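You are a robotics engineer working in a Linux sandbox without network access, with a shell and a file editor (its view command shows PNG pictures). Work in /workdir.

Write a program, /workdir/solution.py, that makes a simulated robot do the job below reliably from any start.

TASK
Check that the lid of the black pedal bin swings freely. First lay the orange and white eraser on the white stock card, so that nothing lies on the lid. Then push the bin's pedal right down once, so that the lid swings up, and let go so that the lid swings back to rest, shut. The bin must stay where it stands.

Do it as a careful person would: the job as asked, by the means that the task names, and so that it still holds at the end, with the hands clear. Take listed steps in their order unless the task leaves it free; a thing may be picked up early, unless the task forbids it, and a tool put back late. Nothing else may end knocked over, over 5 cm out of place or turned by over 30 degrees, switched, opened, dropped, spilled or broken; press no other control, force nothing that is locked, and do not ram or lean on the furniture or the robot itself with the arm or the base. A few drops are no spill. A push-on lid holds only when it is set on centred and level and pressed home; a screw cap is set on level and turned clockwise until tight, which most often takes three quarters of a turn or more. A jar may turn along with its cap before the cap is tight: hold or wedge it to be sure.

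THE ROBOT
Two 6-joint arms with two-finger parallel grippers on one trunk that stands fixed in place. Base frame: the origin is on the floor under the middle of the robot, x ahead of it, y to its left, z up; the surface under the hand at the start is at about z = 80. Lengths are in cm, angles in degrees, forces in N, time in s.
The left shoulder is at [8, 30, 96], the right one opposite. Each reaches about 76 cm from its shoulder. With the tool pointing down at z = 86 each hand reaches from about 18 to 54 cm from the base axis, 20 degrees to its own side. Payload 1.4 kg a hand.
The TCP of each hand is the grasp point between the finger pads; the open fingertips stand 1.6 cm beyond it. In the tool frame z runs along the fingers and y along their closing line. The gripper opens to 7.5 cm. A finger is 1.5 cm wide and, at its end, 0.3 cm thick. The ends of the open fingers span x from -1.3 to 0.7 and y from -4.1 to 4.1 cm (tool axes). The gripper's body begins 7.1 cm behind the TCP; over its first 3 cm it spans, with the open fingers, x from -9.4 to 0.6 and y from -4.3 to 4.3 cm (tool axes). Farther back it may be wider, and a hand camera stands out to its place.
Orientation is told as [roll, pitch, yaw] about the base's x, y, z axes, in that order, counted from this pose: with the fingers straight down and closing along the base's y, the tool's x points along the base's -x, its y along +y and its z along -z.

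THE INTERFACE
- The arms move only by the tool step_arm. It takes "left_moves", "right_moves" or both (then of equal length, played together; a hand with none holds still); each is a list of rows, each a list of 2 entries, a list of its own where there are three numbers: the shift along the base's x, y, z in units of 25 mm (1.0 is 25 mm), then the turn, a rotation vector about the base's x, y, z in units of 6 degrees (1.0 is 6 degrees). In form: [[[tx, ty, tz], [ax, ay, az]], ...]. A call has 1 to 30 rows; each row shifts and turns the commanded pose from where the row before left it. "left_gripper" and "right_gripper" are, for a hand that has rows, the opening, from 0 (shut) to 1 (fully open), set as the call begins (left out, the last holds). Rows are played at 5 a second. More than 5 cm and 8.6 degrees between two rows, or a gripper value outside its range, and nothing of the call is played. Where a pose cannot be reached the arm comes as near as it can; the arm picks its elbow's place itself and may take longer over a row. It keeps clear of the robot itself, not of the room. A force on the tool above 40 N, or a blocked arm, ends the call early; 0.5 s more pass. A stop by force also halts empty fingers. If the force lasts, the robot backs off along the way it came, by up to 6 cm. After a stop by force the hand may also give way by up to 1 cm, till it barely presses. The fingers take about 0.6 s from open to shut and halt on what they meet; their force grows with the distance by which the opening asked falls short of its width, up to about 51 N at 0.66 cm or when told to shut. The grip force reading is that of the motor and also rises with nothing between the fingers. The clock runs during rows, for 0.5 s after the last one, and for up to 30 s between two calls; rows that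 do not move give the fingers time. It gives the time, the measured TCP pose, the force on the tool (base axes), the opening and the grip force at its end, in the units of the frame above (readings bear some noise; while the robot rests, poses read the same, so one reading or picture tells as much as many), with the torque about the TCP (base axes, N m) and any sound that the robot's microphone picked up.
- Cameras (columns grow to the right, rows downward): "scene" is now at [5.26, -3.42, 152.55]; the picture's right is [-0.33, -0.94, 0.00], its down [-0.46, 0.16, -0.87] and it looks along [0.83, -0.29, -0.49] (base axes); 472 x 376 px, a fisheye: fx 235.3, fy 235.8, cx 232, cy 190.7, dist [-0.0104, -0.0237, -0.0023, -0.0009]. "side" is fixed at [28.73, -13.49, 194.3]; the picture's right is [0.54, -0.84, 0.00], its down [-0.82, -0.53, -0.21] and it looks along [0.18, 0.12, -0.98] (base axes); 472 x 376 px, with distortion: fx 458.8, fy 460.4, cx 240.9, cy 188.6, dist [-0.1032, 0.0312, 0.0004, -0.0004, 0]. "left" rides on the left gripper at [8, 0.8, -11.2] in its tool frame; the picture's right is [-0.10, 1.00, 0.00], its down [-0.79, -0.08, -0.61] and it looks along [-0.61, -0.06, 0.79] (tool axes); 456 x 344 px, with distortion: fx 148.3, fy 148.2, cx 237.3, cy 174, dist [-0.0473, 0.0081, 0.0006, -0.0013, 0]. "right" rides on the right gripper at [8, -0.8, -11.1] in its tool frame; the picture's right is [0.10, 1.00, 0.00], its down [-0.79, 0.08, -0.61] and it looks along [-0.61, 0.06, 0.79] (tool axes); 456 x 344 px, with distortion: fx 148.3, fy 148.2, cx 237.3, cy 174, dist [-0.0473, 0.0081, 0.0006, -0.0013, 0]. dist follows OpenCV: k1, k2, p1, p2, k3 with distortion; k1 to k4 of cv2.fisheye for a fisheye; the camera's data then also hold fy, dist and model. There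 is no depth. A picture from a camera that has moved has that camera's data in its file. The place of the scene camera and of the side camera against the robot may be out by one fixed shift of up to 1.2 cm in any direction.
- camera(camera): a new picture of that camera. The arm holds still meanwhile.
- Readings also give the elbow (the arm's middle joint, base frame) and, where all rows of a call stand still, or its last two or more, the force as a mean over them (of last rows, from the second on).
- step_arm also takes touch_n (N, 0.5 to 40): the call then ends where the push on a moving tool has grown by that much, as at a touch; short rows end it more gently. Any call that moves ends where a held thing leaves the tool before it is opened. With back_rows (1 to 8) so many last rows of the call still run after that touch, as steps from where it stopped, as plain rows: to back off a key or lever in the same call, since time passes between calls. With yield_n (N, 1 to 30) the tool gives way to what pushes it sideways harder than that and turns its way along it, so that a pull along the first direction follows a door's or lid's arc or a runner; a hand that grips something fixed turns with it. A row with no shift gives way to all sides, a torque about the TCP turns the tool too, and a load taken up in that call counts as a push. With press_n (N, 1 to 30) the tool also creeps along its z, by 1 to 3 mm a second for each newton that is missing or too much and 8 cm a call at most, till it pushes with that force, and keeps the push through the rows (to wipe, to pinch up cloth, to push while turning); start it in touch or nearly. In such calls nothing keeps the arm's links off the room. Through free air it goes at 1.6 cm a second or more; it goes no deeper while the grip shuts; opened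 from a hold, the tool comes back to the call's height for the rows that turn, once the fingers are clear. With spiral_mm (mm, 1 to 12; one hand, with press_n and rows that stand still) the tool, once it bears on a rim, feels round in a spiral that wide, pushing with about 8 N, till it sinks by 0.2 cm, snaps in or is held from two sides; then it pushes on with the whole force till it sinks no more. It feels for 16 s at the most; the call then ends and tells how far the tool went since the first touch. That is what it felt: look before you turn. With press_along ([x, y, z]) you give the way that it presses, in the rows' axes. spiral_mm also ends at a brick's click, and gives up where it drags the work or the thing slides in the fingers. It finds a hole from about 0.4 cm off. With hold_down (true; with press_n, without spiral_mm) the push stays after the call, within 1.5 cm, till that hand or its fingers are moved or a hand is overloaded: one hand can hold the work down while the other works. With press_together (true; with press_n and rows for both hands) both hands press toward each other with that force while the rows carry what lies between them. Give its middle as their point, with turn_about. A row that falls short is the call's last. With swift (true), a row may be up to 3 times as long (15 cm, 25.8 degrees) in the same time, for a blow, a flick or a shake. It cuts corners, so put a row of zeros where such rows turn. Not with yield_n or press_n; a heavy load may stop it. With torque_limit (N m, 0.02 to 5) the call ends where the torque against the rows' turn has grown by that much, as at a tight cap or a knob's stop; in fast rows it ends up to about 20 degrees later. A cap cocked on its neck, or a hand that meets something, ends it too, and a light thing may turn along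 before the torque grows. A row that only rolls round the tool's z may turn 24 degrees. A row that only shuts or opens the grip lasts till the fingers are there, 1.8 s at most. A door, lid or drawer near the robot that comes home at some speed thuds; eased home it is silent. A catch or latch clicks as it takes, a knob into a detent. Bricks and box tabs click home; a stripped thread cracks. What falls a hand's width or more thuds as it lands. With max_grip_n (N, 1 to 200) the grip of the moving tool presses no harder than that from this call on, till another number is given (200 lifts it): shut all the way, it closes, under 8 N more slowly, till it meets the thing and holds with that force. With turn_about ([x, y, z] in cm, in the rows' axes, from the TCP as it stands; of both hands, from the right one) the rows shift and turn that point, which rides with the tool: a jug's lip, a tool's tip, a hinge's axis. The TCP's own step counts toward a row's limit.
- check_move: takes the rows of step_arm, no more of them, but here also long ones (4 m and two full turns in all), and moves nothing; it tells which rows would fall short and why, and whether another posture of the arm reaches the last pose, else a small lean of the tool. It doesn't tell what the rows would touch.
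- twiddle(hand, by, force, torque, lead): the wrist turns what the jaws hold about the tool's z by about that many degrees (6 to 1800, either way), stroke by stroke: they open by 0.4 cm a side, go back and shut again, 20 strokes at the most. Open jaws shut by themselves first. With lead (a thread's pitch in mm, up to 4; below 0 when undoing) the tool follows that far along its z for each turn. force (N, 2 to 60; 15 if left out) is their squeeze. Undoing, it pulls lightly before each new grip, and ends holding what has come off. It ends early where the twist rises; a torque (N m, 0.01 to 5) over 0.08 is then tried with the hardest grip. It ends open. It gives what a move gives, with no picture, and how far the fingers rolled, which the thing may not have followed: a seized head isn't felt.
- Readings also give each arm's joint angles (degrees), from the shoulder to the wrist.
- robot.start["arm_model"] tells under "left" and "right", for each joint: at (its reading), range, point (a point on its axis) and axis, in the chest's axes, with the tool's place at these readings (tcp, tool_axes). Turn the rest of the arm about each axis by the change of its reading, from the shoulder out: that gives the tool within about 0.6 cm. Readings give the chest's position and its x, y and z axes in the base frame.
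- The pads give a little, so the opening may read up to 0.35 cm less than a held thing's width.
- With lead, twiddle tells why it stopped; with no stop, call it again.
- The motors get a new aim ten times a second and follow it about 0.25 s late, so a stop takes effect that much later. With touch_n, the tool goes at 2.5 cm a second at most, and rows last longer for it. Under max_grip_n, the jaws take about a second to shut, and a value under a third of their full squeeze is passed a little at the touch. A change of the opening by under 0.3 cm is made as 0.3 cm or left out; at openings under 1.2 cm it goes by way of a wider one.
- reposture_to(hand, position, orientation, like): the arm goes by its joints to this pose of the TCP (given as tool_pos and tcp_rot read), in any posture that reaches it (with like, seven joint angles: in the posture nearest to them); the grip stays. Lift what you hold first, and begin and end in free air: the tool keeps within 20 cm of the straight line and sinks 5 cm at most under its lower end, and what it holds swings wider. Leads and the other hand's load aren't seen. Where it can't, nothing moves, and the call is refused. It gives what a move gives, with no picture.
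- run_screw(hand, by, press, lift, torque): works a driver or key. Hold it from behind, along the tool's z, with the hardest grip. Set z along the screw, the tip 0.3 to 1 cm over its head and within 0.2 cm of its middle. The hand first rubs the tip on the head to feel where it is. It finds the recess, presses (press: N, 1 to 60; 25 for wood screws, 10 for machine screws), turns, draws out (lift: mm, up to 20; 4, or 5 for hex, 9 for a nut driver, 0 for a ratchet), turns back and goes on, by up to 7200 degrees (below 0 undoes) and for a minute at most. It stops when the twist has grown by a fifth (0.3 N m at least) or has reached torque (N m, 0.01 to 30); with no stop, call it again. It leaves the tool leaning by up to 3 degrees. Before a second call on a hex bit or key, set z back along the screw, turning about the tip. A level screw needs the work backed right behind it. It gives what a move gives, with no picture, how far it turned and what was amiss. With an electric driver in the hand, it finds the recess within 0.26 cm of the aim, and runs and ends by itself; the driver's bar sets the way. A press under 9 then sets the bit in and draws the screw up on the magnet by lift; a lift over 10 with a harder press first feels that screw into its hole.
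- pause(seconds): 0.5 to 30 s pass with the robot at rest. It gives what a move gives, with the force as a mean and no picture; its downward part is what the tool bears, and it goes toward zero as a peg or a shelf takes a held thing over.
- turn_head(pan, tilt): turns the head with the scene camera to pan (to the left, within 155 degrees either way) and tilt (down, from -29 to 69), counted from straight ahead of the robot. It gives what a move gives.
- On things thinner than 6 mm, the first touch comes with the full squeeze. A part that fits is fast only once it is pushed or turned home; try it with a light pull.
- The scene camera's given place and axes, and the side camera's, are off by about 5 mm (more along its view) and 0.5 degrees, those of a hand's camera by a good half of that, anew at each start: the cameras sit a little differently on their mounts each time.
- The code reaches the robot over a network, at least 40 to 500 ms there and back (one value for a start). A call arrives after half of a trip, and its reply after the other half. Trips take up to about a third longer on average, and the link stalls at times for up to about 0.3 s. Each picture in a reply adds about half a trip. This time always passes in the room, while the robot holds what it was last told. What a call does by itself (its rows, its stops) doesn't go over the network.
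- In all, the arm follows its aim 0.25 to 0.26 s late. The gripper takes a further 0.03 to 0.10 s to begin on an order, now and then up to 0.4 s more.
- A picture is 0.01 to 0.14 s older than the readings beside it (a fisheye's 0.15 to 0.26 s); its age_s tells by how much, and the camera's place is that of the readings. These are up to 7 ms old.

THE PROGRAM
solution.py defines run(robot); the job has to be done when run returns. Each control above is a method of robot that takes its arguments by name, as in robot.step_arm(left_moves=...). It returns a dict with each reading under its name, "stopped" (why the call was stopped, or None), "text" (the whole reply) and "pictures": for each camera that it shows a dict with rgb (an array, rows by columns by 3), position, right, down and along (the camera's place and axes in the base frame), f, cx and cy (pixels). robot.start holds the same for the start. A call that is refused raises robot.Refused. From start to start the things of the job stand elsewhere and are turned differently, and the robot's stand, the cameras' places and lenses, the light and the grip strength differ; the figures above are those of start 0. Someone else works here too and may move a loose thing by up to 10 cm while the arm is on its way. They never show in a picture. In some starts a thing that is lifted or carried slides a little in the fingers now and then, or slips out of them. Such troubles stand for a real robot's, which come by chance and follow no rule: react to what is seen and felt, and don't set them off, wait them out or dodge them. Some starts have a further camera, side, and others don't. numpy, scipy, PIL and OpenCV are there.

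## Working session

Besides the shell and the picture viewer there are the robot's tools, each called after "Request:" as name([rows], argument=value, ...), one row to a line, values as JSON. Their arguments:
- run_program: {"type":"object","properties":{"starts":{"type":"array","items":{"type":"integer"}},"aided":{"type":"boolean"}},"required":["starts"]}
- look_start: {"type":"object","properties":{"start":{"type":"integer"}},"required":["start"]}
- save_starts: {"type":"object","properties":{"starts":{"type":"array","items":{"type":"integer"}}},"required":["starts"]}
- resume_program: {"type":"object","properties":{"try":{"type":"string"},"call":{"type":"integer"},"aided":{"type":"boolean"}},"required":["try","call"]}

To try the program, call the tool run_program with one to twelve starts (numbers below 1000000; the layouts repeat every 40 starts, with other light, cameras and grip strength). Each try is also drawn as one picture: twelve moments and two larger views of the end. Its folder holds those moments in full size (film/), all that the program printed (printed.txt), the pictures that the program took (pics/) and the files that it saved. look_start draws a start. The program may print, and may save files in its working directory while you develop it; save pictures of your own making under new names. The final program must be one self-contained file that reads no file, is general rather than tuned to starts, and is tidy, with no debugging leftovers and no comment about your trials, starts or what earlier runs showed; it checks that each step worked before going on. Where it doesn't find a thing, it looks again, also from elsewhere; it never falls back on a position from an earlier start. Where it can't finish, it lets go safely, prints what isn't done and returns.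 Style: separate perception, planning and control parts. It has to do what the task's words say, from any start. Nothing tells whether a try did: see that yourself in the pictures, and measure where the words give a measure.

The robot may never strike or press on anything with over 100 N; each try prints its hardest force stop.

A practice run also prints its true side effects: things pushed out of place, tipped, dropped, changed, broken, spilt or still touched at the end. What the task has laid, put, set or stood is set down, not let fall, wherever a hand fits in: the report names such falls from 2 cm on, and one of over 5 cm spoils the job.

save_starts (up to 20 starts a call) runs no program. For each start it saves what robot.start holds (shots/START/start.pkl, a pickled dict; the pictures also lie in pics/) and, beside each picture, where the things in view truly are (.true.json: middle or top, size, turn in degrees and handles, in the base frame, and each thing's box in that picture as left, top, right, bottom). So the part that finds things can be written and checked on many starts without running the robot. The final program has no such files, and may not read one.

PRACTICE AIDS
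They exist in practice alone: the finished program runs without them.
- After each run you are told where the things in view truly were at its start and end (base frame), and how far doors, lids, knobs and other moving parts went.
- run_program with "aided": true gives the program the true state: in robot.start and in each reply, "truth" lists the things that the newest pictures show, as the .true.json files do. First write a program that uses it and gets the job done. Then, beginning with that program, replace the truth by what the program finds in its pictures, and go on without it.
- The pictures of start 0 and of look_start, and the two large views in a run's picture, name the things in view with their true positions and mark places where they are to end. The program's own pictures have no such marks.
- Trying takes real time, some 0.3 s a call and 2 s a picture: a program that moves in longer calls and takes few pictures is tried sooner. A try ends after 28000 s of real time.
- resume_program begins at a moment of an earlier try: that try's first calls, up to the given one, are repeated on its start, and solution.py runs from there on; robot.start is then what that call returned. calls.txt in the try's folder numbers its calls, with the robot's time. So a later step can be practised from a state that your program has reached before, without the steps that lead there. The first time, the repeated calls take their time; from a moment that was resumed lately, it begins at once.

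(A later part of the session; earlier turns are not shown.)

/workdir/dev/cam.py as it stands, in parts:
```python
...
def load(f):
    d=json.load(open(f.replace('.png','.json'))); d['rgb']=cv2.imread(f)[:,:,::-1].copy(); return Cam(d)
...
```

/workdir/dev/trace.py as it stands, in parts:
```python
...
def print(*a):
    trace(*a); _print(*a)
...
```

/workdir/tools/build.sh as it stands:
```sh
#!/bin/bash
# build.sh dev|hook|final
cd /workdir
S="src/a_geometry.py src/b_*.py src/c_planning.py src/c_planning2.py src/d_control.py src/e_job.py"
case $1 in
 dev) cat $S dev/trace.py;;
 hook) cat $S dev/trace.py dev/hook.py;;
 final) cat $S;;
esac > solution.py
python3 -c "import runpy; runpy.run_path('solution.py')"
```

```bash
cd /workdir; cat src/b_3eyes.py; cat dev/trace.py; cat runs/037_start0/trace.txt | tail -30 | cut -c1-220; ls runs/037_start0 runs/037_start4; cat runs/037_start0/printed.txt | tail
```

```text
def has_moved(before, after):
    """Whether the eraser lies elsewhere against the bin in one scene than in the other."""
    if before is None or before.eraser is None or after.eraser is None:
        return True
    eraser = before.with_bin(after.bin).eraser
    return np.linalg.norm(eraser.p - after.eraser.p) > 1.2 or abs(wrap(eraser.yaw - after.eraser.yaw)) > 15


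class Eyes:
    """Takes pictures and finds the things in them.

    The head finds them on the table. A hand's camera then finds them as that arm reckons places,
    which takes out the centimetres by which the arm's readings are off.
    """
    HEAD_AIMS = ((-5, 45), (15, 52), (-25, 52), (0, 30))
    HEAD_SLACK, HAND_SLACK = (0.05, 0.05), (1.0, 2.5)

    def __init__(self, robot, hands):
        self.robot, self.hands = robot, hands
        self.mount_errors = {side: mount_error(View(robot.start["pictures"][side], hand.balls()), hand.pose, hand.gap)
                             for side, hand in hands.items()}
        self.fixed_cameras = ["side"] if "side" in robot.start["pictures"] else []
        self.head_aim = None
        self.head_place = np.array(robot.start["pictures"]["scene"]["position"], float)
        self.head_error = 0.0
        self.overview = None
        self.surveyed = None
        self.seen_twice = False

    def view(self, camera):
        balls = joined([hand.balls() for hand in self.hands.values()])
        view = View(self.robot.camera(camera=camera)["pictures"][camera], balls)
        return view.shifted(view.pose.R @ self.mount_errors.get(camera, np.zeros(3)))

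    def head_view(self, head_aim=None):
        head_aim = head_aim or self.head_aim
        if head_aim != self.head_aim:
            self.robot.turn_head(pan=head_aim[0], tilt=head_aim[1])
            self.robot.pause(seconds=0.5)
            self.head_aim = head_aim
        return self.view("scene").shifted(self.head_error * UP)

    def overviews(self):
        """Views of the whole table, each with the bin, and with the camera's height set right by the bin."""
        for camera in (self.HEAD_AIMS[0], *self.fixed_cameras, *self.HEAD_AIMS[1:]):
            fixed = camera in self.fixed_cameras
            view = self.view(camera) if fixed else self.head_view(camera)
            bin_ = find_bin(view)
            if bin_:
                error = TABLE_Z - bin_.p[2]
                self.head_error += 0.0 if fixed else error
                yield view.shifted(error * UP), bin_.shifted(error * UP)

    def survey(self, expected=None):
        """The scene from above, from more angles where something is missing. What doesn't show is None in it."""
        card = eraser = found_bin = None
        for view, bin_ in self.overviews():
            card = find_card_anywhere(view, bin_, self.HEAD_SLACK) or card
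            seen = find_eraser(view, Scene(bin_, card, expected), self.HEAD_SLACK)
            if seen or eraser is None:
                self.overview, found_bin, eraser = view, bin_, seen
            if card and eraser:
                break
        if found_bin is None:
            raise Setback("the bin isn't to be seen")
        before, self.surveyed = self.surveyed, Scene(found_bin, card, eraser)
        self.seen_twice = not has_moved(before, self.surveyed)
        return self.surveyed

    def look_around(self, hand, scene):
        """Seeks what is missing from the scene on the table, with a hand's camera."""
        view = self.view(hand.side)
        scene = replace(scene, card=scene.card or find_card_anywhere(view, scene.bin, self.HAND_SLACK))
        return replace(scene, eraser=scene.eraser or find_eraser(view, scene, self.HAND_SLACK))

    def look_at_lid(self, hand, scene):
        """From where the hand's camera has the whole lid in view."""
        bin_ = refine_bin(self.view(hand.side), scene.bin, scene.eraser.p)
        if bin_ is None:
            raise Setback("the hand's camera doesn't make out the lid")
        return scene.with_bin(bin_)

    def orange_from_above(self):
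        views = [self.head_view(), *map(self.view, self.fixed_cameras)]
        return [orange_on_lid(view, self.surveyed.bin) for view in views]

    def check_unmoved(self, orange_before):
        """The arm may hide the eraser's place on the lid, but no orange may show anywhere else on it."""
        for (before, _), (now, pixel_area) in zip(orange_before, self.orange_from_above()):
            apart = np.linalg.norm(now[:, None] - before, axis=2).min(axis=1, initial=np.inf)
            if len(before) and (apart > 0.8).sum() * pixel_area > 0.5:
                raise Setback("the eraser isn't where it was")

    def look_at_eraser(self, hand, scene):
        """From close by. On the lid it shows only from the side, so there the lid tells most of its place."""
        view = self.view(hand.side)
        if is_on_lid(scene.eraser):
            scene = scene.with_bin(refine_bin(view, scene.bin, scene.eraser.p, seen_before=True) or scene.bin)
        elif seen := find_eraser_by_card(view, scene, self.HAND_SLACK) or find_eraser(view, scene, self.HAND_SLACK):
            return replace(scene, eraser=seen)
        purity, area = sleeve_showing(view, scene.eraser, scene.bin, blur=3)
        if area > 80 and purity < 0.35 and not self.seen_twice:
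            raise Setback("the eraser isn't where it was")
        if area > 80 and purity > 0.35:
            sight = upright(scene.eraser.p, heading_of(scene.eraser.p - view.pose.p))
            fit = Fit(view, ERASER, scene.eraser, (0.2, 0.5, 0.2, 0.5, 0.5, 2), sight, scene.bin)
            return replace(scene, eraser=fit.near())
        return scene

    def sees_print(self, hand, scene):
        """Whether the eraser, as that hand's camera has just shown it on the table, lies printed face up."""
        return print_depth(self.view(hand.side), scene.eraser) > PRINT_DEPTH

    def look_at_card(self, hand, scene, hold):
        """The scene with the card as the hand's camera shows it, and how the eraser sits in that hand."""
        view = self.view(hand.side)
        card = (find_card(view, scene.bin, scene.card, 13, self.HAND_SLACK)
                or find_card(self.head_view(), scene.bin, scene.card, 13, self.HEAD_SLACK))
        if not hold.endwise:
            pads = Pose(hand.pose.to_base(PADS), hand.pose.R @ aim(0, hold.lean).T)
            hold = find_held_eraser(view.with_arms(), pads, hold)
        return replace(scene, card=card or scene.card), hold

    def look_at_pedal(self, hand, bin_, seen_before):
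        return refine_bin(self.view(hand.side), bin_, pedal_spot(bin_), seen_before)

    def lid_angle(self):
        return lid_angle(self.head_view(self.HEAD_AIMS[0]), self.surveyed.bin)

    def clutter_at(self, point):
        return clutter(self.overview, point)


# ---- development only
import pickle, traceback, time as _time
LOG=[]; STATE={}; MOVES=[]; NO_SIDE=False
_print=print
def trace(*a):
    with open('trace.txt','a') as f: _print(*a,file=f)
def print(*a):
    trace(*a); _print(*a)
def T(n):
    return STATE.get(n)
def flat(x):
    if isinstance(x,Pose): return ('P',x.p,x.R)
    if isinstance(x,Scene): return ('S',flat(x.bin),flat(x.card),flat(x.eraser))
    if isinstance(x,Hold): return ('H',x.side,x.lean,x.ahead,x.yaw,x.rolling_swing)
    if isinstance(x,tuple): return list(x)
    if isinstance(x,list): return [flat(y) for y in x]
    return x
class Spy:
    def __init__(s,robot):
        s.r=robot; s.start=dict(robot.start)
        if NO_SIDE: s.start['pictures']={k:v for k,v in robot.start['pictures'].items() if k!='side'}
        s.Refused=robot.Refused; s.note(robot.start)
    def note(s,r):
        for t in r.get('truth') or []: STATE[t['name']]=t
        if 'time' in r: STATE['time']=r['time']
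        return r
    def step_arm(s,**k):
        r=s.note(s.r.step_arm(**k)); STATE['calls']=STATE.get('calls',0)+1
        if r['stopped'] or r.get('heard') or 'out of reach' in r['text']: trace('   !!',r['time'],r['stopped'],r.get('heard'),[l for l in r['text'].split('\n') if 'reach' in l])
        return r
    def turn_head(s,**k): return s.note(s.r.turn_head(**k))
    def pause(s,**k): return s.note(s.r.pause(**k))
    def camera(s,**k):
        r=s.note(s.r.camera(**k)); H=STATE['hands']
        LOG.append(dict(args=flat(STATE.get('args')),tag=STATE.get('tag'),cam=k['camera'],pic=r['pictures'][k['camera']],truth={n:t for n,t in STATE.items() if isinstance(t,dict) and 'centre' in t},seen=[t['name'] for t in r.get('truth') or []],
            mounts=STATE['eyes'].mount_errors,hands={n:(h.pose.p,h.pose.R,h.gap,h.balls()) for n,h in H.items()}))
        return r
def er():
    t=T('eraser'); return f"E{t['centre']} y{t['yaw']} t{t['tilt']}" if t else ''
def cd():
    t=T('stock card'); return f" C{t['centre'][:2]} y{t['yaw']}" if t else ''
def traced(cls,name,fmt):
    f=getattr(cls,name)
    def g(s,*a,**k):
        STATE['tag']=name if cls.__name__.endswith('Eyes') else STATE.get('tag')
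        if cls.__name__=='Eyes': STATE['args']=[x for x in a if not isinstance(x,Hand)]
        r=f(s,*a,**k); m=fmt(s,r,*a)
        if m is not None: trace(f"{STATE.get('time',0):6.1f} {name}",m)
        return r
    setattr(cls,name,g)
def gs(g): return f"{g.hold.side} c{g.cost:.1f} h{g.heading:.0f} l{g.hold.lean} a{g.hold.ahead:.1f} {'L' if g.hold.endwise else 'W'}{' SWEEP' if g.sweep.any() else ''} {g.pose.p.round(1)}"
def ps(p): return p and f"{p.p.round(1)} y{p.yaw:.0f}"
def hs(h): return f"{h.pose.p} lag{(h.pose.p-h.aimed.p).round(1)} F{h.force.round()} gap {h.gap}"
traced(Job,'choose_grasp',lambda s,r:gs(r)+f" skew {wrap(r.heading-s.scene.eraser.yaw,180):.0f}")
traced(Hand,'sweep',lambda s,r,w:hs(s)+' '+er())
traced(Job,'straddle_eraser',lambda s,r,h,g:gs(g))
traced(Job,'release_on',lambda s,r,h,p:f"h{p.heading:.0f} l{p.lean} c{p.cost:.1f} {p.eraser.p.round(1)} "+er()+cd())
traced(Job,'rise',lambda s,r,h,*a:f"gap {h.gap} "+er())
traced(Hand,'land',lambda s,r,h,fl,**k:f"{r:.2f} free {fl:.1f} "+hs(s)+' '+er())
traced(Hand,'grip',lambda s,r,*a:f"{a} gap {s.gap} "+er())
traced(Hand,'press',lambda s,r,*a:f"{r:.2f} "+hs(s)+f" pedal {(T('pedal') or {}).get('now')}")
traced(Eyes,'survey',lambda s,r,*a:f"bin {ps(r.bin)} card {ps(r.card)} er {ps(r.eraser)} "+er()+cd())
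traced(Eyes,'look_around',lambda s,r,*a:f"card {ps(r.card)} er {ps(r.eraser)} "+er()+cd())
def _o(s,r):
    b=STATE.get('orange0') or r
    if traceback.extract_stack()[-3].name!='check_unmoved': STATE['orange0']=b=r
    return ' '.join(f"{len(n)*a:.1f}/{(np.linalg.norm(n[:,None]-o,axis=2).min(1,initial=99)>0.8).sum()*a:.1f}" for (o,_),(n,a) in zip(b,r))+' '+er()
traced(Eyes,'orange_from_above',_o)
for _n in('look_at_lid','look_at_eraser'): traced(Eyes,_n,lambda s,r,*a:f"bin turn {turn_between(turn_by(180*UP),r.bin.R).round(1)} er {ps(r.eraser)} "+er())
traced(Eyes,'look_at_card',lambda s,r,*a:f"card {ps(r[0].card)} tilt {r[1].lean-np.degrees(np.arccos(-a[0].pose.R[2,2])):.0f} a{r[1].ahead:.1f} "+er()+cd())
traced(Eyes,'look_at_pedal',lambda s,r,*a:r and f"{pedal_spot(r).round(1)} turn {turn_between(turn_by(180*UP),r.R).round(1)}")
traced(Eyes,'lid_angle',lambda s,r,*a:r)
_play=Hand.play
def _p(s,rows,*a,**k):
    try: _play(s,rows,*a,**k)
    finally: MOVES.append(dict(t=STATE.get('time'),side=s.side,aim=flat(s.aimed),pose=flat(s.pose),gap=s.gap,force=s.force,rows=len(rows),er=T('eraser'),card=T('stock card'),fn=[f.name for f in traceback.extract_stack()[-7:-1] if len(f.name)>2]))
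Hand.play=_p
_init=Job.__init__
def _i(s,robot):
    _init(s,robot); STATE['hands']=s.hands; STATE['eyes']=s.eyes; trace('mounts',{k:v.round(2).tolist() for k,v in s.eyes.mount_errors.items()},'side' in robot.start['pictures'])
Job.__init__=_i
_run=run
def run(robot):
    try: _run(Spy(robot))
    finally:
        pickle.dump(LOG,open('log.pkl','wb')); pickle.dump(MOVES,open('moves.pkl','wb')); trace('time',STATE.get('time'),'calls',STATE.get('calls'))
   8.5 orange_from_above 7.7/0.0 10.6/0.0 E[58.0, -8.6, 119.4] y155.0 t4
  17.1 look_at_lid bin turn [ 1.3  3.  -0.2] er [ 59.1  -9.1 118.7] y-24 E[58.0, -8.6, 119.4] y155.0 t4
  17.1 orange_from_above 7.7/0.0 10.4/0.0 E[58.0, -8.6, 119.4] y155.0 t4
  22.4 look_at_eraser bin turn [ 2.1  3.8 -0.1] er [ 59.   -8.6 119. ] y-24 E[58.0, -8.6, 119.4] y155.0 t4
  25.1 look_at_eraser bin turn [2.1 3.3 0.1] er [ 59.7  -8.2 119.3] y-23 E[58.0, -8.6, 119.4] y155.0 t4
  29.9 orange_from_above 0.0/0.0 10.0/0.0 E[58.0, -8.6, 119.4] y155.0 t4
  36.9 land -0.13 free -0.3 [ 58.51  -8.41 119.12] lag[ 0.1 -0.3  0.2] F[-3.  2. -2.] gap 7.5 E[58.0, -8.6, 119.4] y155.0 t4
  36.9 straddle_eraser left c1.4 h-23 l89 a0.8 W [ 58.2  -8.1 119.3]
  43.3 grip (0.0, 9) gap 2.2 E[57.7, -9.0, 119.4] y156.0 t4
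  46.6 grip (0.0, 25) gap 2.16 E[57.7, -9.0, 119.4] y156.0 t4
   !! 49.5 stopped in row 9 (left hand): the held thing left the tool; the commanded pose is now the measured one thud []
Trying again: the left arm stopped: stopped in row 9 (left hand): the held thing left the tool; the commanded pose is now the measured one.
   !! 54.9 None thud []
  73.1 survey bin [ 60.1 -10.2  80. ] y-180 card [56.9 15.8 80. ] y70 er None E[34.1, 50.5, 0.6] y-129.0 t0 C[57.1, 16.0] y-111.0
  78.9 look_around card [56.9 15.8 80. ] y70 er None E[34.1, 50.5, 0.6] y-129.0 t0 C[57.1, 16.0] y-111.0
  85.6 look_around card [56.9 15.8 80. ] y70 er None E[34.1, 50.5, 0.6] y-129.0 t0 C[57.1, 16.0] y-111.0
Trying again: the eraser isn't to be seen.
 112.9 survey bin [ 60.  -10.2  80. ] y180 card [56.9 15.8 80. ] y70 er None E[34.1, 50.5, 0.6] y-129.0 t0 C[57.1, 16.0] y-111.0
 119.5 look_around card [56.9 15.8 80. ] y70 er None E[34.1, 50.5, 0.6] y-129.0 t0 C[57.1, 16.0] y-111.0
 126.2 look_around card [56.9 15.8 80. ] y70 er None E[34.1, 50.5, 0.6] y-129.0 t0 C[57.1, 16.0] y-111.0
Trying again: the eraser isn't to be seen.
 153.8 survey bin [ 60.  -10.2  80. ] y-180 card [56.9 15.8 80. ] y70 er None E[34.1, 50.5, 0.6] y-129.0 t0 C[57.1, 16.0] y-111.0
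 160.5 look_around card [56.9 15.8 80. ] y70 er None E[34.1, 50.5, 0.6] y-129.0 t0 C[57.1, 16.0] y-111.0
 167.2 look_around card [56.9 15.8 80. ] y70 er None E[34.1, 50.5, 0.6] y-129.0 t0 C[57.1, 16.0] y-111.0
Trying again: the eraser isn't to be seen.
 194.3 survey bin [ 60.  -10.2  80. ] y180 card [56.8 15.8 80. ] y70 er None E[34.1, 50.5, 0.6] y-129.0 t0 C[57.1, 16.0] y-111.0
 200.9 look_around card [56.8 15.8 80. ] y70 er None E[34.1, 50.5, 0.6] y-129.0 t0 C[57.1, 16.0] y-111.0
 207.6 look_around card [56.8 15.8 80. ] y70 er None E[34.1, 50.5, 0.6] y-129.0 t0 C[57.1, 16.0] y-111.0
Not done: lay the eraser on the card; push the pedal right down and let go; see the lid shut and the eraser in place (the eraser isn't to be seen).
time 211.0 calls 33
runs/037_start0:
calls.txt
film
film.png
log.pkl
moves.pkl
pics
printed.txt
solution.py
trace.txt

runs/037_start4:
calls.txt
film
film.png
log.pkl
moves.pkl
pics
printed.txt
solution.py
trace.txt
Trying again: the left arm stopped: stopped in row 9 (left hand): the held thing left the tool; the commanded pose is now the measured one.
Trying again: the eraser isn't to be seen.
Trying again: the eraser isn't to be seen.
Trying again: the eraser isn't to be seen.
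Not done: lay the eraser on the card; push the pedal right down and let go; see the lid shut and the eraser in place (the eraser isn't to be seen).
```

View /workdir/runs/037_start0/film.png

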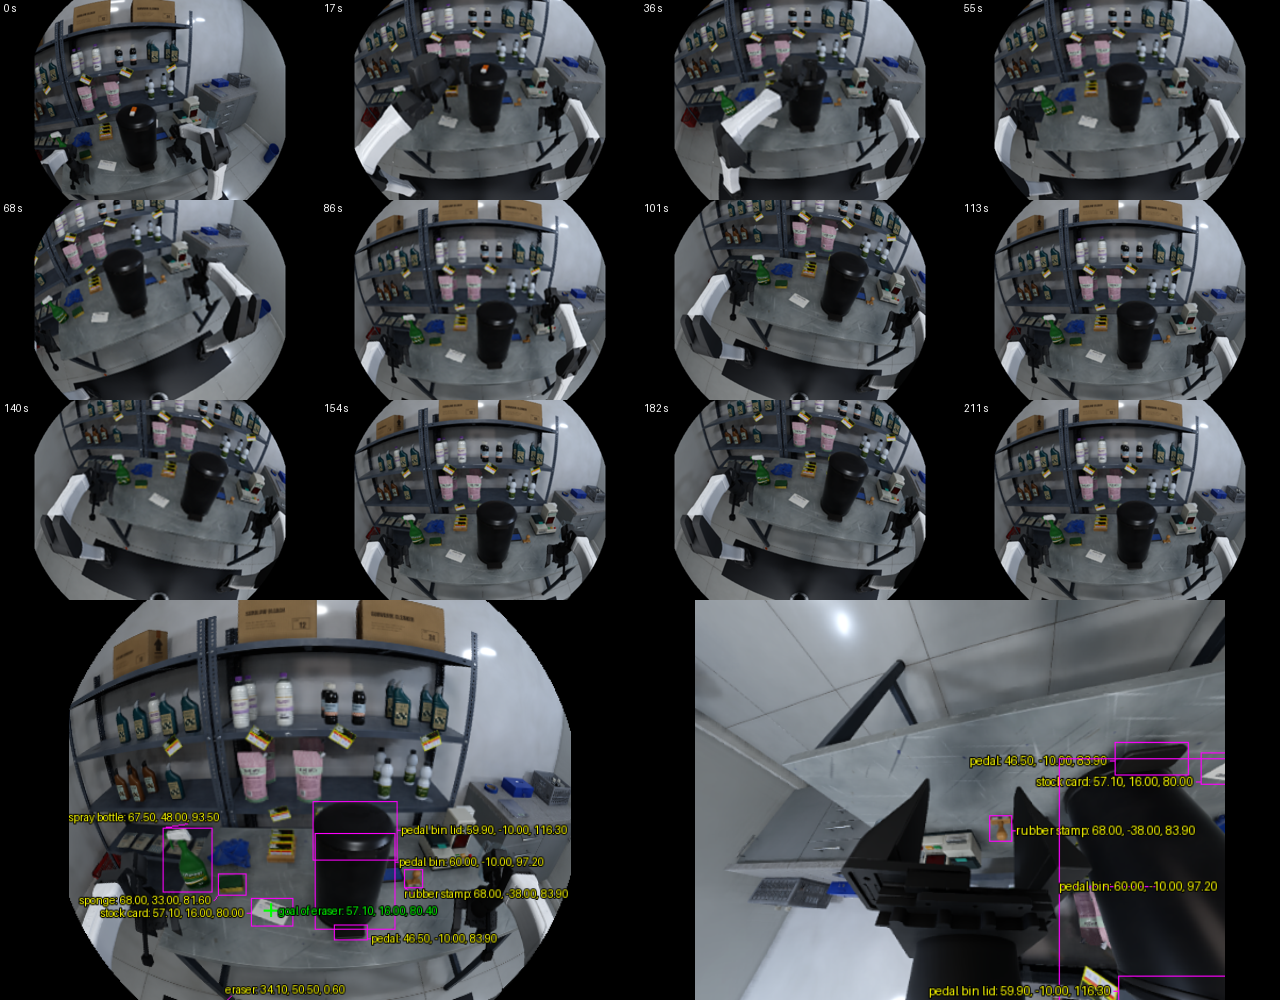

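```bash
cd /workdir; cat runs/037_start0/calls.txt | cut -c1-200 | sed -n 15,50p; python3 - <<'E'
import pickle,numpy as np
M=pickle.load(open('runs/037_start0/moves.pkl','rb'))
for m in M[:22]:
    print(m['t'],m['side'],m['rows'],m['pose'][1].round(1),m['gap'],m['force'].round(),m['er']['centre'],m['er']['yaw'],m['er']['tilt'],m['fn'][-3:])
E
```

```text
15 25.4 s camera
16 27.5 s step_arm
17 28.7 s step_arm
18 29.9 s step_arm
19 30.2 s camera
20 30.6 s camera
21 32.2 s step_arm
22 33.4 s step_arm
23 34.6 s step_arm
24 35.8 s step_arm
25 36.9 s step_arm
26 41.5 s step_arm
27 43.3 s pause
28 44.8 s step_arm
29 46.6 s pause
30 49.5 s step_arm
31 54.9 s step_arm
32 55.2 s camera
33 57.5 s camera
34 61.3 s turn_head
35 62.5 s pause
36 62.9 s camera
37 66.9 s turn_head
38 68.2 s pause
39 68.4 s camera
40 71.8 s turn_head
41 73.1 s pause
42 73.4 s camera
43 78.9 s step_arm
44 79.2 s camera
45 82.8 s step_arm
46 85.6 s step_arm
47 85.9 s camera
48 89.0 s step_arm
49 90.4 s turn_head
50 91.7 s pause
3.0 left 10 [ 31.8  38.4 100. ] 7.5 [ 0. -1. -1.] [58.0, -8.6, 119.4] 155.0 4 ['find_things', 'withdraw', 'move']
5.8 right 10 [ 31.7 -38.3 100. ] 7.5 [3. 0. 2.] [58.0, -8.6, 119.4] 155.0 4 ['find_things', 'withdraw', 'move']
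17.1 left 17 [ 46.3   2.9 126. ] 7.5 [-3.  6. -6.] [58.0, -8.6, 119.4] 155.0 4 ['pick_up', 'travel', 'move']
22.4 left 6 [ 53.7  -7.1 126. ] 7.5 [-5.  5. -5.] [58.0, -8.6, 119.4] 155.0 4 ['pick_up', 'travel', 'move']
25.1 left 3 [ 57.3  -8.6 121.4] 7.5 [-2.  0. -0.] [58.0, -8.6, 119.4] 155.0 4 ['pick_up', 'travel', 'move']
27.5 left 3 [ 58.2  -8.1 122. ] 7.5 [-2.  1.  1.] [58.0, -8.6, 119.4] 155.0 4 ['pick_up', 'steer', 'move']
28.7 left 2 [ 58.1  -8.2 121.8] 7.5 [-0.  0.  2.] [58.0, -8.6, 119.4] 155.0 4 ['pick_up', 'steer', 'move']
29.9 left 2 [ 58.3  -8.2 121.2] 7.5 [ 1. -0.  1.] [58.0, -8.6, 119.4] 155.0 4 ['pick_up', 'steer', 'move']
32.2 left 3 [ 58.5  -8.4 119.2] 7.5 [ 5. -4.  3.] [58.0, -8.6, 119.4] 155.0 4 ['pick_up', 'straddle_eraser', 'move']
33.4 left 2 [ 58.6  -8.5 119.2] 7.5 [ 4. -5.  3.] [58.0, -8.6, 119.4] 155.0 4 ['land', 'nudge', 'move']
34.6 left 2 [ 58.6  -8.5 119.2] 7.5 [ 5. -5.  5.] [58.0, -8.6, 119.4] 155.0 4 ['land', 'nudge', 'move']
35.8 left 2 [ 58.6  -8.5 119.1] 7.5 [ 5. -5.  4.] [58.0, -8.6, 119.4] 155.0 4 ['land', 'nudge', 'move']
36.9 left 2 [ 58.5  -8.4 119.1] 7.5 [-3.  2. -2.] [58.0, -8.6, 119.4] 155.0 4 ['land', 'nudge', 'move']
49.5 left 9 [ 55.3  -7.  125.1] 0.0 [-5.  5. -4.] [32.8, 4.0, 79.9] -104.0 35 ['pick_up', 'rise', 'move']
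54.9 left 23 [ 31.9  38.2 100.2] 0.0 [-1. -0.  0.] [34.1, 50.5, 0.6] -129.0 0 ['withdraw', 'travel', 'move']
78.9 left 13 [ 54.   14.  109.8] 7.46 [-5.  2. -3.] [34.1, 50.5, 0.6] -129.0 0 ['find_things', 'travel', 'move']
82.8 left 13 [32.2 38.2 99.9] 7.46 [ 4. -0.  2.] [34.1, 50.5, 0.6] -129.0 0 ['find_things', 'travel', 'move']
85.6 right 10 [ 53.9 -34.3 110.3] 7.5 [-6.  0. -5.] [34.1, 50.5, 0.6] -129.0 0 ['find_things', 'travel', 'move']
89.0 right 10 [ 31.9 -38.2  99.9] 7.5 [2. 1. 2.] [34.1, 50.5, 0.6] -129.0 0 ['find_things', 'travel', 'move']
119.5 left 13 [ 54.   14.  110.3] 7.46 [-4.  1. -2.] [34.1, 50.5, 0.6] -129.0 0 ['find_things', 'travel', 'move']
123.4 left 13 [ 32.   38.4 100. ] 7.46 [2. 0. 1.] [34.1, 50.5, 0.6] -129.0 0 ['find_things', 'travel', 'move']
126.2 right 10 [ 54.  -34.3 110.2] 7.5 [-7.  1. -5.] [34.1, 50.5, 0.6] -129.0 0 ['find_things', 'travel', 'move']
```

```bash
cd /workdir; grep -l -E "left the tool|slipped" runs/*/printed.txt | xargs -n1 dirname | xargs -n1 basename | tr '\n' ' '; echo; ls runs | wc -l; python3 - <<'E'
import pickle,glob,os,numpy as np
tot=0
for d in sorted(glob.glob('runs/*/')):
    f=d+'moves.pkl'
    if not os.path.exists(f): continue
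    try: M=pickle.load(open(f,'rb'))
    except Exception as e: continue
    held=False; lifts=0; out=[]
    for i,m in enumerate(M):
        if m['gap']<0.6 and i and 0.9<M[i-1]['gap'] and 'reach_pedal' not in m['fn'] :
            out.append((m['t'],m['rows'],m['fn'][-3:],round(m['pose'][1][2],1),M[i-1]['gap']))
    if out: print(d,out)
E
```

```text
009_start4 011_start9 021_start54 023_start54 026_start102 027_start32 031_start454 031_start457 032_start454 035_start7 036_start0 036_start2 036_start7 037_start0 037_start11 037_start4 
156
runs/021_start54/ [(44.0, 26, ['carry', 'travel', 'move'], np.float64(127.6), 2.14)]
runs/023_start54/ [(119.3, 16, ['carry', 'travel', 'move'], np.float64(88.6), 2.14)]
runs/026_start102/ [(49.0, 10, ['pick_up', 'rise', 'move'], np.float64(125.0), 7.49)]
runs/032_start454/ [(41.2, 10, ['pick_up', 'rise', 'move'], np.float64(121.6), 7.5)]
runs/035_start7/ [(86.1, 11, ['pick_up', 'rise', 'move'], np.float64(123.8), 7.5)]
runs/036_start0/ [(198.3, 15, ['carry', 'travel', 'move'], np.float64(88.7), 4.88)]
runs/036_start2/ [(403.9, 14, ['carry', 'travel', 'move'], np.float64(88.8), 3.8)]
runs/036_start7/ [(93.0, 11, ['pick_up', 'rise', 'move'], np.float64(127.5), 7.5), (190.3, 36, ['carry', 'travel', 'move'], np.float64(85.2), 2.83)]
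runs/037_start0/ [(49.5, 9, ['pick_up', 'rise', 'move'], np.float64(125.1), 7.5)]
runs/037_start11/ [(138.1, 9, ['pick_up', 'rise', 'move'], np.float64(84.5), 7.5), (245.5, 35, ['carry', 'travel', 'move'], np.float64(85.2), 3.83)]
runs/037_start4/ [(196.4, 34, ['carry', 'travel', 'move'], np.float64(89.0), 3.56)]
```

```bash
cd /workdir; tools/build.sh final; diff /tmp/solution_030.py solution.py | head -300
```

```text
166c166
<     more than their heading.
---
>     more than their heading. To roll it, they head so far off the arm's own line.
171a172
>     rolling_swing: float = 0.0
502a504
> PRINT_DEPTH = 0.06
673a676,684
> def print_depth(view, eraser):
>     """How much less orange the sleeve's top is along its middle than to both sides. Only one face is printed."""
>     across, along = np.linspace(-1.5, 1.5, 25), np.linspace(-1.1, 1.1, 12)
>     points = eraser.to_base(grid(along, across, [ERASER_SIZE[2] / 2]) + SLEEVE_MIDDLE)
>     profile = view.sample(view.orange, view.project(points)).reshape(len(along), -1).mean(axis=0)
>     sides = np.minimum(np.maximum.accumulate(profile), np.maximum.accumulate(profile[::-1])[::-1])
>     return (sides - profile).max() / profile.max()
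> 
> 
803a815,818
>     def sees_print(self, hand, scene):
>         """Whether the eraser, as that hand's camera has just shown it on the table, lies printed face up."""
>         return print_depth(self.view(hand.side), scene.eraser) > PRINT_DEPTH
> 
833c848
< BEST_LEAN = 36
---
> BEST_LEAN, BACK_LEAN, ROLLING_SWING = 36, -33, 80
854a870,875
> def standing_on(spot, axes):
>     """The tool with its fingertips on the table and its pads over the spot."""
>     tip = FINGERTIP * [np.sign(-axes[2, 0]), 1, 1]
>     return Pose(spot - np.append((axes @ PADS)[:2], (axes @ tip)[2]), axes)
> 
> 
1164a1186,1199
>     def rolling_grasp(self, eraser):
>         """A grasp from end to end, leaning back, or None. To lean forward then rolls the eraser to its next face.
> 
>         The wrist leans far enough both ways only across the arm's own line; it always rolls away from the bin.
>         """
>         swing = ROLLING_SWING * np.sign(eraser.p[1] - self.bin.p[1])
>         wanted = heading_of(eraser.p - self.arm.base) + swing
>         heading = wanted + wrap(eraser.yaw + 90 - wanted, 180)
>         pose = standing_on(eraser.p - ERASER_SIZE[2] / 2 * UP, aim(heading, BACK_LEAN))
>         if np.isinf(self.strain(pose)) or not self.is_approachable(pose, heading):
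>             return None
>         hold = Hold(self.arm.side, BACK_LEAN + 90, 0.0, wrap(eraser.yaw - heading), swing)
>         return Grasp(pose, heading, hold, np.zeros(3), self.strain(pose))
> 
1170,1173c1205,1206
<             heading = heading_of(spot - self.arm.base) + swing
<             axes = aim(heading, lean)
<             pads = spot - (hold.ahead + LANDING_SKID) * level(heading)
<             flat = Pose(pads - np.append((axes @ PADS)[:2], (axes @ FINGERTIP)[2]), axes)
---
>             heading = heading_of(spot - self.arm.base) + hold.rolling_swing + swing
>             flat = standing_on(spot - (hold.ahead + LANDING_SKID) * level(heading), aim(heading, lean))
1261c1294
< MAX_PRESS = 30.0
---
> HARD_TOUCH, MAX_PRESS = 9.0, 30.0
1325,1326c1358,1359
<         A touch shows as more lag than the hand had in free air; higher up, it must be a firm one.
<         The hand then eases off till it keeps only so much of that lag.
---
>         A touch shows as more lag than the hand had in free air; higher up, it must be a firm one. Where the arm is
>         stiff, the force shows it sooner. The hand then eases off till it keeps only so much of that lag.
1327a1361
>         free_force = self.force[2]
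1329,1330c1363,1364
<             pressed = self.lag - free_lag
<             if pressed > touch * (2.2 if self.pose.p[2] > height + 0.5 else 1):
---
>             pressed, is_high = self.lag - free_lag, self.pose.p[2] > height + 0.5
>             if pressed > touch * (2.2 if is_high else 1) or (pressed > 0.7 and self.force[2] > free_force + HARD_TOUCH):
1366c1400
< ERASER_ROUNDS, SAME_TROUBLE = 14, 4
---
> ERASER_ROUNDS, SAME_TROUBLE, MOST_RIGHTINGS = 26, 4, 10
1369a1404
> RELAY_OFFSETS = np.array([17, 21, 25, 30, 35])
1381a1417,1418
>         self.face_up = True
>         self.rightings = 0
1436a1474,1475
>                     if not (self.laid or is_on_lid(self.scene.eraser)):
>                         self.face_up = None
1440c1479,1481
<                 if self.held:
---
>                 if self.held and self.may_be_tipped():
>                     self.right_eraser()
>                 elif self.held:
1444,1446c1485,1486
<                     self.held = None
<                 troubles.append(str(setback))
<                 if troubles.count(troubles[-1]) == SAME_TROUBLE:
---
>                     self.held = self.face_up = None
>                 elif troubles.count(str(setback)) + 1 == SAME_TROUBLE:
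1447a1488,1489
>                 else:
>                     troubles.append(str(setback))
1452c1494,1499
<         return not is_on_lid(self.scene.eraser) and margin_on_card(self.scene.eraser, self.scene.card) > -overhang
---
>         eraser = self.scene.eraser
>         return not (is_on_lid(eraser) or self.may_be_tipped()) and margin_on_card(eraser, self.scene.card) > -overhang
> 
>     def may_be_tipped(self):
>         """After a fall the eraser may lie any way up, till its print has been seen."""
>         return not self.face_up and self.rightings < MOST_RIGHTINGS
1480c1527,1529
<                 options.append((grasp.cost + (0.4 * placing.cost if placing else relay_cost), grasp))
---
>                 cost = grasp.cost + (0.4 * placing.cost if placing else relay_cost)
>                 far_side = self.card_side() * self.hands[side].arm.base[1] < 0
>                 options.append((cost + 3.0 * (far_side and self.may_be_tipped()), grasp))
1501a1551,1552
>                     if self.face_up is None and not is_on_lid(scene.eraser):
>                         self.face_up = self.eyes.sees_print(hand, scene)
1524c1575,1581
<         """The grasp for the eraser as the hand's camera has just shown it, with little turning of the hand."""
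---
>         """The grasp for the eraser as the hand's camera has just shown it, with little turning of the hand.
> 
>         A tipped eraser is rolled where it was set down for that. On its side it shows a little askew.
>         """
>         def turning(other):
>             return 0.025 * np.linalg.norm(turn_between(other.pose.R, hand.pose.R))
> 
1527,1528c1584,1587
<         grasp = self.planner(hand.side, scene.bin).grasp(
<             scene.eraser, lambda other: 0.025 * np.linalg.norm(turn_between(other.pose.R, hand.pose.R)))
---
>         planner, grasp = self.planner(hand.side, scene.bin), None
>         if self.may_be_tipped() and self.laid and abs(wrap(scene.eraser.yaw - self.laid.yaw)) < 20:
>             grasp = planner.rolling_grasp(upright(scene.eraser.p, self.laid.yaw))
>         grasp = grasp or planner.grasp(scene.eraser, turning)
1547a1607,1608
>         if hand.gap < ERASER_SIZE[1:].mean():
>             self.face_up = False
1559,1563c1620,1621
<     def placing_for_relay(self):
<         """On a bare part of the table, on the card's side of the bin, where both arms reach."""
<         bin_y, card = self.scene.bin.p[1], self.scene.card
<         spots = grid(self.table_front + np.array([3, 8]), bin_y + np.sign(card.p[1] - bin_y) * np.array([17, 21, 25]),
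<                      [TABLE_Z])
---
>     def card_side(self):
>         return np.sign(self.scene.card.p[1] - self.scene.bin.p[1])
1564a1623,1624
>     def placing_for_relay(self):
>         """On a bare part of the table, on the card's side of the bin, where the arm on that side reaches too."""
1567c1627,1628
<             return 2 * self.eyes.clutter_at(spot) + 0.15 * shortfall(np.linalg.norm(spot - self.scene.bin.p), 25)
---
>             from_bin, from_card = (np.linalg.norm(spot - thing.p) for thing in (self.scene.bin, self.scene.card))
>             return 2 * self.eyes.clutter_at(spot) + 0.15 * shortfall(from_bin, 25) + 0.5 * shortfall(from_card, 13)
1568a1630,1631
>         sideways = self.scene.bin.p[1] + self.card_side() * RELAY_OFFSETS
>         spots = grid(self.table_front + np.array([3, 8]), sideways, [TABLE_Z])
1573a1637,1643
>     def right_eraser(self):
>         """Sets the eraser down where it can be looked at and rolled. A rolling grasp puts it on its next face."""
>         self.rightings += 1
>         if self.held.rolling_swing:
>             self.face_up = None
>         self.release_on(self.hands[self.held.side], self.placing_for_relay())
> 
1598c1668
<         if hand.pose.p[2] > placing.poses[0].p[2] + HOVER_HEIGHT + 3:
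---
>         if np.linalg.norm(hand.pose.p - placing.poses[0].p) > HOVER_HEIGHT + 3:
```

```bash
cd /workdir; for r in 036_start0 036_start2 036_start7 037_start4 037_start11 035_start7 032_start454 026_start102 037_start0; do echo == $r; grep -h "left the tool" runs/$r/trace.txt | grep '!!' | cut -c1-110; done; python3 - <<'E'
import pickle,numpy as np
for r,t0,t1 in (('036_start0',178,199),('036_start2',385,404),('036_start7',170,191),('037_start4',172,197),('037_start11',222,246),('037_start11',120,140)):
    M=pickle.load(open(f'runs/{r}/moves.pkl','rb'))
    print('==',r)
    for m in M:
        if t0<=m['t']<=t1:
            R=m['pose'][2]
            print(m['t'],m['side'],m['rows'],m['pose'][1].round(1),m['gap'],m['force'].round(),m['er']['centre'],m['er']['yaw'],m['er']['tilt'],m['fn'][-3:-1])
E
```

```text
== 036_start0
   !! 193.6 stopped in row 9 (left hand): the held thing left the tool; the commanded pose is now the measured
== 036_start2
   !! 399.4 stopped in row 14 (left hand): the held thing left the tool; the commanded pose is now the measure
== 036_start7
   !! 93.0 stopped in row 11 (left hand): the held thing left the tool; the commanded pose is now the measured
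   !! 180.9 stopped in row 8 (left hand): the held thing left the tool; the commanded pose is now the measured
== 037_start4
   !! 187.0 stopped in row 6 (left hand): the held thing left the tool; the commanded pose is now the measured
== 037_start11
   !! 138.1 stopped in row 6 (left hand): the held thing left the tool; the commanded pose is now the measured
   !! 236.2 stopped in row 7 (left hand): the held thing left the tool; the commanded pose is now the measured
== 035_start7
   !! 86.1 stopped in row 6 (left hand): the held thing left the tool; the commanded pose is now the measured 
== 032_start454
   !! 41.2 stopped in row 4 (right hand): the held thing left the tool; the commanded pose is now the measured
== 026_start102
   !! 49.0 stopped in row 6 (left hand): the held thing left the tool; the commanded pose is now the measured 
== 037_start0
   !! 49.5 stopped in row 9 (left hand): the held thing left the tool; the commanded pose is now the measured 
== 036_start0
178.8 left 2 [43.7 11.  82.3] 7.48 [ 1. -0.  2.] [43.1, 10.8, 81.1] 143.0 90 ['land', 'nudge']
179.9 left 2 [43.8 11.  82.2] 7.5 [-0.  1.  4.] [43.1, 10.8, 81.1] 143.0 90 ['land', 'nudge']
181.1 left 2 [43.7 10.9 82.2] 7.5 [1. 1. 6.] [43.1, 10.8, 81.1] 143.0 90 ['land', 'nudge']
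182.3 left 2 [43.7 10.9 82.2] 7.5 [1. 1. 6.] [43.1, 10.8, 81.1] 143.0 90 ['land', 'nudge']
183.6 left 2 [43.7 10.9 82.2] 7.5 [1. 2. 9.] [43.1, 10.8, 81.1] 143.0 90 ['land', 'nudge']
184.9 left 3 [43.7 11.  82.2] 7.5 [3. 1. 3.] [43.1, 10.8, 81.1] 143.0 90 ['land', 'nudge']
193.6 left 9 [43.4 11.  88.6] 4.88 [ 2. -0. -3.] [45.0, 11.9, 80.6] 163.0 0 ['pick_up', 'rise']
198.3 left 15 [42.5 19.2 88.7] 0.0 [ 2. -0. -0.] [45.0, 11.9, 80.6] 163.0 0 ['carry', 'travel']
== 036_start2
385.6 left 2 [33.9 20.6 81.5] 7.5 [-1.  1.  4.] [34.0, 20.4, 81.1] -31.0 90 ['land', 'nudge']
394.4 left 8 [33.6 20.4 87.7] 6.23 [-0. -0. -1.] [33.7, 20.2, 87.2] -31.0 90 ['pick_up', 'rise']
399.4 left 32 [34.6 21.8 95.6] 3.8 [ 1.  0. -0.] [35.3, 36.1, 80.6] 20.0 180 ['carry', 'travel']
403.9 left 14 [32.7 18.9 88.8] 0.0 [-2.  3.  0.] [35.3, 36.1, 80.6] 20.0 180 ['carry', 'travel']
== 036_start7
170.8 left 2 [38.3 21.7 81.5] 7.48 [-2.  0.  5.] [38.4, 21.6, 80.6] 166.0 179 ['land', 'nudge']
171.8 left 2 [38.3 21.7 81.6] 7.48 [-0.  2.  3.] [38.4, 21.6, 80.6] 166.0 179 ['land', 'nudge']
180.9 left 8 [38.4 21.7 88.2] 2.83 [ 1.  1. -0.] [39.5, 20.1, 80.6] -146.0 0 ['pick_up', 'rise']
190.3 left 36 [38.3 15.7 85.2] 0.0 [-2.  3.  0.] [39.5, 20.1, 80.6] -146.0 0 ['carry', 'travel']
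== 037_start4
172.3 left 2 [41.2 24.8 81.4] 7.47 [ 1. -1.  1.] [41.7, 24.4, 80.6] 172.0 0 ['land', 'nudge']
173.5 left 2 [41.2 24.8 81.3] 7.47 [-1. -1.  3.] [41.7, 24.4, 80.6] 172.0 0 ['land', 'nudge']
174.7 left 2 [41.2 24.7 81.3] 7.47 [-2.  0.  5.] [41.7, 24.4, 80.6] 172.0 0 ['land', 'nudge']
175.9 left 2 [41.2 24.7 81.2] 7.47 [-2.  1.  6.] [41.7, 24.4, 80.6] 172.0 0 ['land', 'nudge']
177.1 left 2 [41.2 24.7 81.3] 7.47 [-1.  1.  4.] [41.7, 24.4, 80.6] 172.0 0 ['land', 'nudge']
187.0 left 8 [41.2 24.6 85.3] 3.56 [1. 0. 1.] [41.6, 24.7, 80.6] 171.0 0 ['pick_up', 'rise']
196.4 left 34 [40.2 14.5 89. ] 0.0 [-2.  3. -0.] [41.6, 24.7, 80.6] 171.0 0 ['carry', 'travel']
== 037_start11
222.7 left 2 [42.5 25.1 81.9] 7.48 [-0.  1.  5.] [41.9, 25.3, 80.6] 170.0 0 ['land', 'nudge']
223.8 left 2 [42.5 25.2 81.9] 7.48 [-1.  2.  7.] [41.9, 25.3, 80.6] 170.0 0 ['land', 'nudge']
224.8 left 2 [42.5 25.2 81.9] 7.48 [-2.  2.  8.] [41.9, 25.3, 80.6] 170.0 0 ['land', 'nudge']
225.9 left 2 [42.5 25.2 81.8] 7.48 [-3.  4.  9.] [41.9, 25.3, 80.6] 170.0 0 ['land', 'nudge']
227.2 left 3 [42.5 25.2 81.9] 7.47 [2. 3. 4.] [41.9, 25.3, 80.6] 170.0 0 ['land', 'nudge']
236.2 left 9 [41.9 25.2 86.6] 3.83 [-1.  0.  0.] [41.5, 25.0, 80.6] 159.0 0 ['pick_up', 'rise']
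245.5 left 35 [42.1 24.8 85.2] 0.0 [-1.  0.  0.] [41.5, 25.0, 80.6] 159.0 0 ['carry', 'travel']
== 037_start11
120.8 left 2 [48.3 34.9 81.6] 7.5 [-2. -1.  3.] [47.3, 33.8, 80.6] -123.0 0 ['land', 'nudge']
121.8 left 2 [48.3 34.9 81.6] 7.5 [-1. -2.  4.] [47.3, 33.8, 80.6] -123.0 0 ['land', 'nudge']
122.9 left 2 [48.3 34.9 81.5] 7.5 [ 0. -0.  7.] [47.3, 33.8, 80.6] -123.0 0 ['land', 'nudge']
124.0 left 2 [48.3 34.9 81.5] 7.5 [ 0. -1.  9.] [47.3, 33.8, 80.6] -123.0 0 ['land', 'nudge']
125.0 left 2 [48.3 34.9 81.5] 7.5 [ 1. -1. 10.] [47.3, 33.8, 80.6] -123.0 0 ['land', 'nudge']
126.3 left 3 [48.3 34.9 81.6] 7.5 [ 2. -0.  4.] [47.3, 33.8, 80.6] -123.0 0 ['land', 'nudge']
138.1 left 9 [47.3 35.1 84.5] 0.11 [0. 0. 1.] [46.2, 34.0, 80.6] -123.0 0 ['pick_up', 'rise']
```

```bash
cd /workdir; cat > tools/slides.py <<'E'
import pickle,glob,os,sys,numpy as np
for d in sorted(glob.glob(sys.argv[1])):
    f=d+'/moves.pkl'
    if not os.path.exists(f): continue
    M=pickle.load(open(f,'rb'))
    holds=[];cur=None
    for i,m in enumerate(M):
        if not m['er']: continue
        loc=(np.array(m['er']['centre'])-m['pose'][1])@m['pose'][2]
        if m['fn'][-2]=='rise' and m['fn'][-3]=='pick_up' and m['gap']<7:
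            p=M[i-1]; cur=[(np.array(p['er']['centre'])-p['pose'][1])@p['pose'][2]]; holds.append((m['t'],m['gap'],cur))
        if cur is not None:
            if 'release_on' in m['fn'] and 'carry' not in m['fn'] or m['gap']>7: cur=None
            else: cur.append(loc)
    s=[]
    for t,g,c in holds:
        c=np.array(c); dd=np.diff(c[:,[0,2]],axis=0)
        n=np.linalg.norm(dd,axis=1)
        s.append(f"{'L' if g>2.5 else 'W'}{n.max():.1f}" if n.max()<3 else f"{'L' if g>2.5 else 'W'}OUT")
    print(os.path.basename(d),' '.join(s))
E
python3 tools/slides.py 'runs/03[2-7]*'; python3 tools/slides.py 'runs/02[0-6]*' | tr '\n' ';'
```

```text
032_start454 WOUT W1.2 W1.4
032_start457 W0.6 W0.4
033_start0 W0.6 W0.7 W1.1
033_start2 W1.5 W1.5 W1.0
033_start7 W0.9
034_start0 W0.4 W1.0 W0.4
034_start2 W1.1 W0.8 W2.7
034_start7 L0.7 W1.0 W0.8
035_start0 W0.3 W0.9 W0.3 W0.8 W0.2
035_start2 W1.1 W0.8 W1.1
035_start7 WOUT W0.6 W1.2
036_start0 W0.2 L0.8 LOUT W0.3
036_start2 W1.2 W0.7 L1.2 L1.4 L1.4 LOUT W0.7 L1.3 L1.2 W0.5
036_start7 WOUT W0.4 LOUT W0.6
037_start0 WOUT
037_start11 W0.9 WOUT W0.2 LOUT W0.3
037_start17 W0.6 W0.3 L1.6 L1.6 L1.7 L1.7 W0.7
037_start4 W0.6 W0.5 LOUT W0.3
021_start41 W0.8;021_start42 W2.2;021_start44 W0.5 W0.9;021_start45 W1.2;021_start46 W1.1;021_start48 W0.5 W0.2;021_start50 W0.6 W0.3;021_start51 W0.8;021_start54 WOUT;021_start55 L0.5;021_start56 W0.7;021_start57 W0.3;023_start54 W0.9 WOUT W0.7;023_start57 W0.7 W0.3;023_start58 W0.4;023_start59 W1.1;023_start60 W0.6;023_start61 W0.4;023_start62 W1.0;023_start63 W0.7;023_start64 W0.8;023_start65 W0.5;023_start66 W1.0 W0.4;023_start67 W0.7 W0.1;024_start103 W0.5;024_start68 ;024_start69 W0.5 W0.4;024_start80 W0.2;024_start83 L0.6;024_start87 L0.3;024_start89 W1.2 W1.0 W0.2;024_start92 W0.8;024_start93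 W0.3;024_start94 W0.6 W1.1;024_start97 W0.3;024_start99 W1.0;025_start108 W1.6;025_start68 W1.5 W0.7;025_start81 W1.4;025_start82 W1.2;025_start84 W0.3 W0.9;025_start85 W1.1;025_start86 W1.2;025_start88 W0.4 W0.3;025_start90 W0.7 W0.3;025_start91 W0.8;025_start95 L0.5;025_start96 W0.7;026_start100 W0.8;026_start101 W0.5;026_start102 WOUT W1.0;026_start104 W0.8;026_start105 W0.7;026_start106 W1.5 W0.3;026_start107 W0.8;026_start109 W0.6;026_start122 W1.4;026_start133 W0.6;026_start134 W1.3 W1.1 W0.2;026_start90 W0.8;
```

```bash
cd /workdir; cp -r src /tmp/src_v8; cat tools/ed.py; cat tools/env.py | head -40; cat tools/q6.py | head -40
```

```text
def edit(f,*pairs):
    s=open(f).read()
    for a,b in zip(pairs[::2],pairs[1::2]):
        if isinstance(a,tuple):
            i=s.index(a[0]); j=s.index(a[1],i) if a[1] else len(s); s=s[:i]+b+s[j:]
        else:
            assert a in s,(f,a); s=s.replace(a,b)
    open(f,'w').write(s)
import os; os.environ['OMP_NUM_THREADS']=os.environ['OPENBLAS_NUM_THREADS']='1'
import sys,pickle,glob,time,json; sys.path[:0]=['dev','tools']
for f in ['src/a_geometry.py']+sorted(glob.glob('src/b_*.py'))+['src/c_planning.py','src/c_planning2.py']: exec(compile(open(f).read(),f,'exec'))
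np.set_printoptions(precision=2,suppress=True,linewidth=170)
def logs(pat,cam=None,tag=None):
    for f in sorted(glob.glob(f'runs/{pat}/log.pkl')):
        for i,l in enumerate(pickle.load(open(f,'rb'))):
            if 'hands' in l and (cam is None or l['cam'] in cam) and (tag is None or l['tag'] in tag): l['id']=f.split('/')[1]+f':{i}'; yield l
def unflat(x):
    if isinstance(x,list): return [unflat(y) for y in x]
    if isinstance(x,tuple): return Pose(*x[1:]) if x[0]=='P' else Hold(*x[1:]) if x[0]=='H' else Scene(*map(unflat,x[1:]))
    return x
def view_of(l):
    B=[h[3] for h in l['hands'].values()]
    for p,R,gap,_ in l['hands'].values(): B.append(ArmModel.finger_balls(Pose(p,R),gap))
    v=View(l['pic'],(np.vstack([b[0] for b in B]),np.concatenate([b[1] for b in B])))
    return v.shifted(v.pose.R@l.get('mounts',{}).get(l['cam'],np.zeros(3)))
def true_scene(t):
    b=t['pedal bin']['centre']; B=upright([b[0],b[1],80],t['pedal bin']['yaw']-90); e=t['eraser']; c=t['stock card']; p=np.array(e['centre'])
    return Scene(B,upright(c['centre'],c['yaw']),eraser_on_lid(B,p,e['yaw']+180) if p[2]>100 else eraser_on_table(p,e['yaw']+180))
def draw(l,v,items,sc=2,box=None,g=0.6,text=''):
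    rgb=l['pic']['rgb']; x0,y0,x1,y1=box or (0,0,rgb.shape[1],rgb.shape[0])
    pad=cv2.copyMakeBorder((rgb*(0.6+0.4*v.open[...,None])).astype(np.uint8),200,200,200,200,0)
    im=cv2.resize((255*(pad[y0+200:y1+200,x0+200:x1+200,::-1]/255.)**g).astype(np.uint8),None,fx=sc,fy=sc,interpolation=cv2.INTER_CUBIC)
    for solids,pose,col in items:
        if pose is None: continue
        for u in (Outline.of(solids,pose,v).in_picture(v,pose)[0]-[x0,y0]+0.5)*sc-0.5:
            if np.abs(u).max()<4000: cv2.circle(im,tuple(int(round(a*8)) for a in u),8,col,-1,cv2.LINE_AA,3)
    cv2.putText(im,text or l['id'],(3,12),0,0.45,(0,255,255),1)
    return im
def sheet(ims,nc,out='view/g.png'):
    H=max(i.shape[0] for i in ims);W=max(i.shape[1] for i in ims)
    ims=[cv2.copyMakeBorder(i,0,H-i.shape[0],0,W-i.shape[1],0) for i in ims]
    while len(ims)%nc: ims.append(ims[0]*0)
    cv2.imwrite(out,np.vstack([np.hstack(ims[i:i+nc]) for i in range(0,len(ims),nc)]))
exec(open('tools/env.py').read())
st=pickle.load(open(sorted(glob.glob('shots/*/start.pkl'))[0],'rb'))
arms={s:ArmModel(st,s) for s in('left','right')}
for bx,by in ((50,-15),(55,-10),(60,-5),(60,-15)):
  B=upright([bx,by,80],180)
  for s,o in(('left','right'),):
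    ob=arms[o].balls(arms[o].posture(arms[o].rest),7.5); P=Planner(arms[s],B,ob)
    for x in (bx-17,bx-12):
      row=''
      for y in by+np.array([17,21,25,30,35]):
        p=np.array([x,y,80.]); h=heading_of(p-arms[s].base)
        row+=' | '+''.join('-' if (g:=P.rolling_grasp(eraser_on_table(p,h+a))) is None else str(min(9,int(g.cost))) for a in range(-60,61,15))
        q=P.placing(Hold(s,57,0,90,80),[p],lambda q:0); row+=f" {q and (q.lean,round(q.heading-h),round(float(q.cost),1))}"
      print(bx,by,x,row)
```

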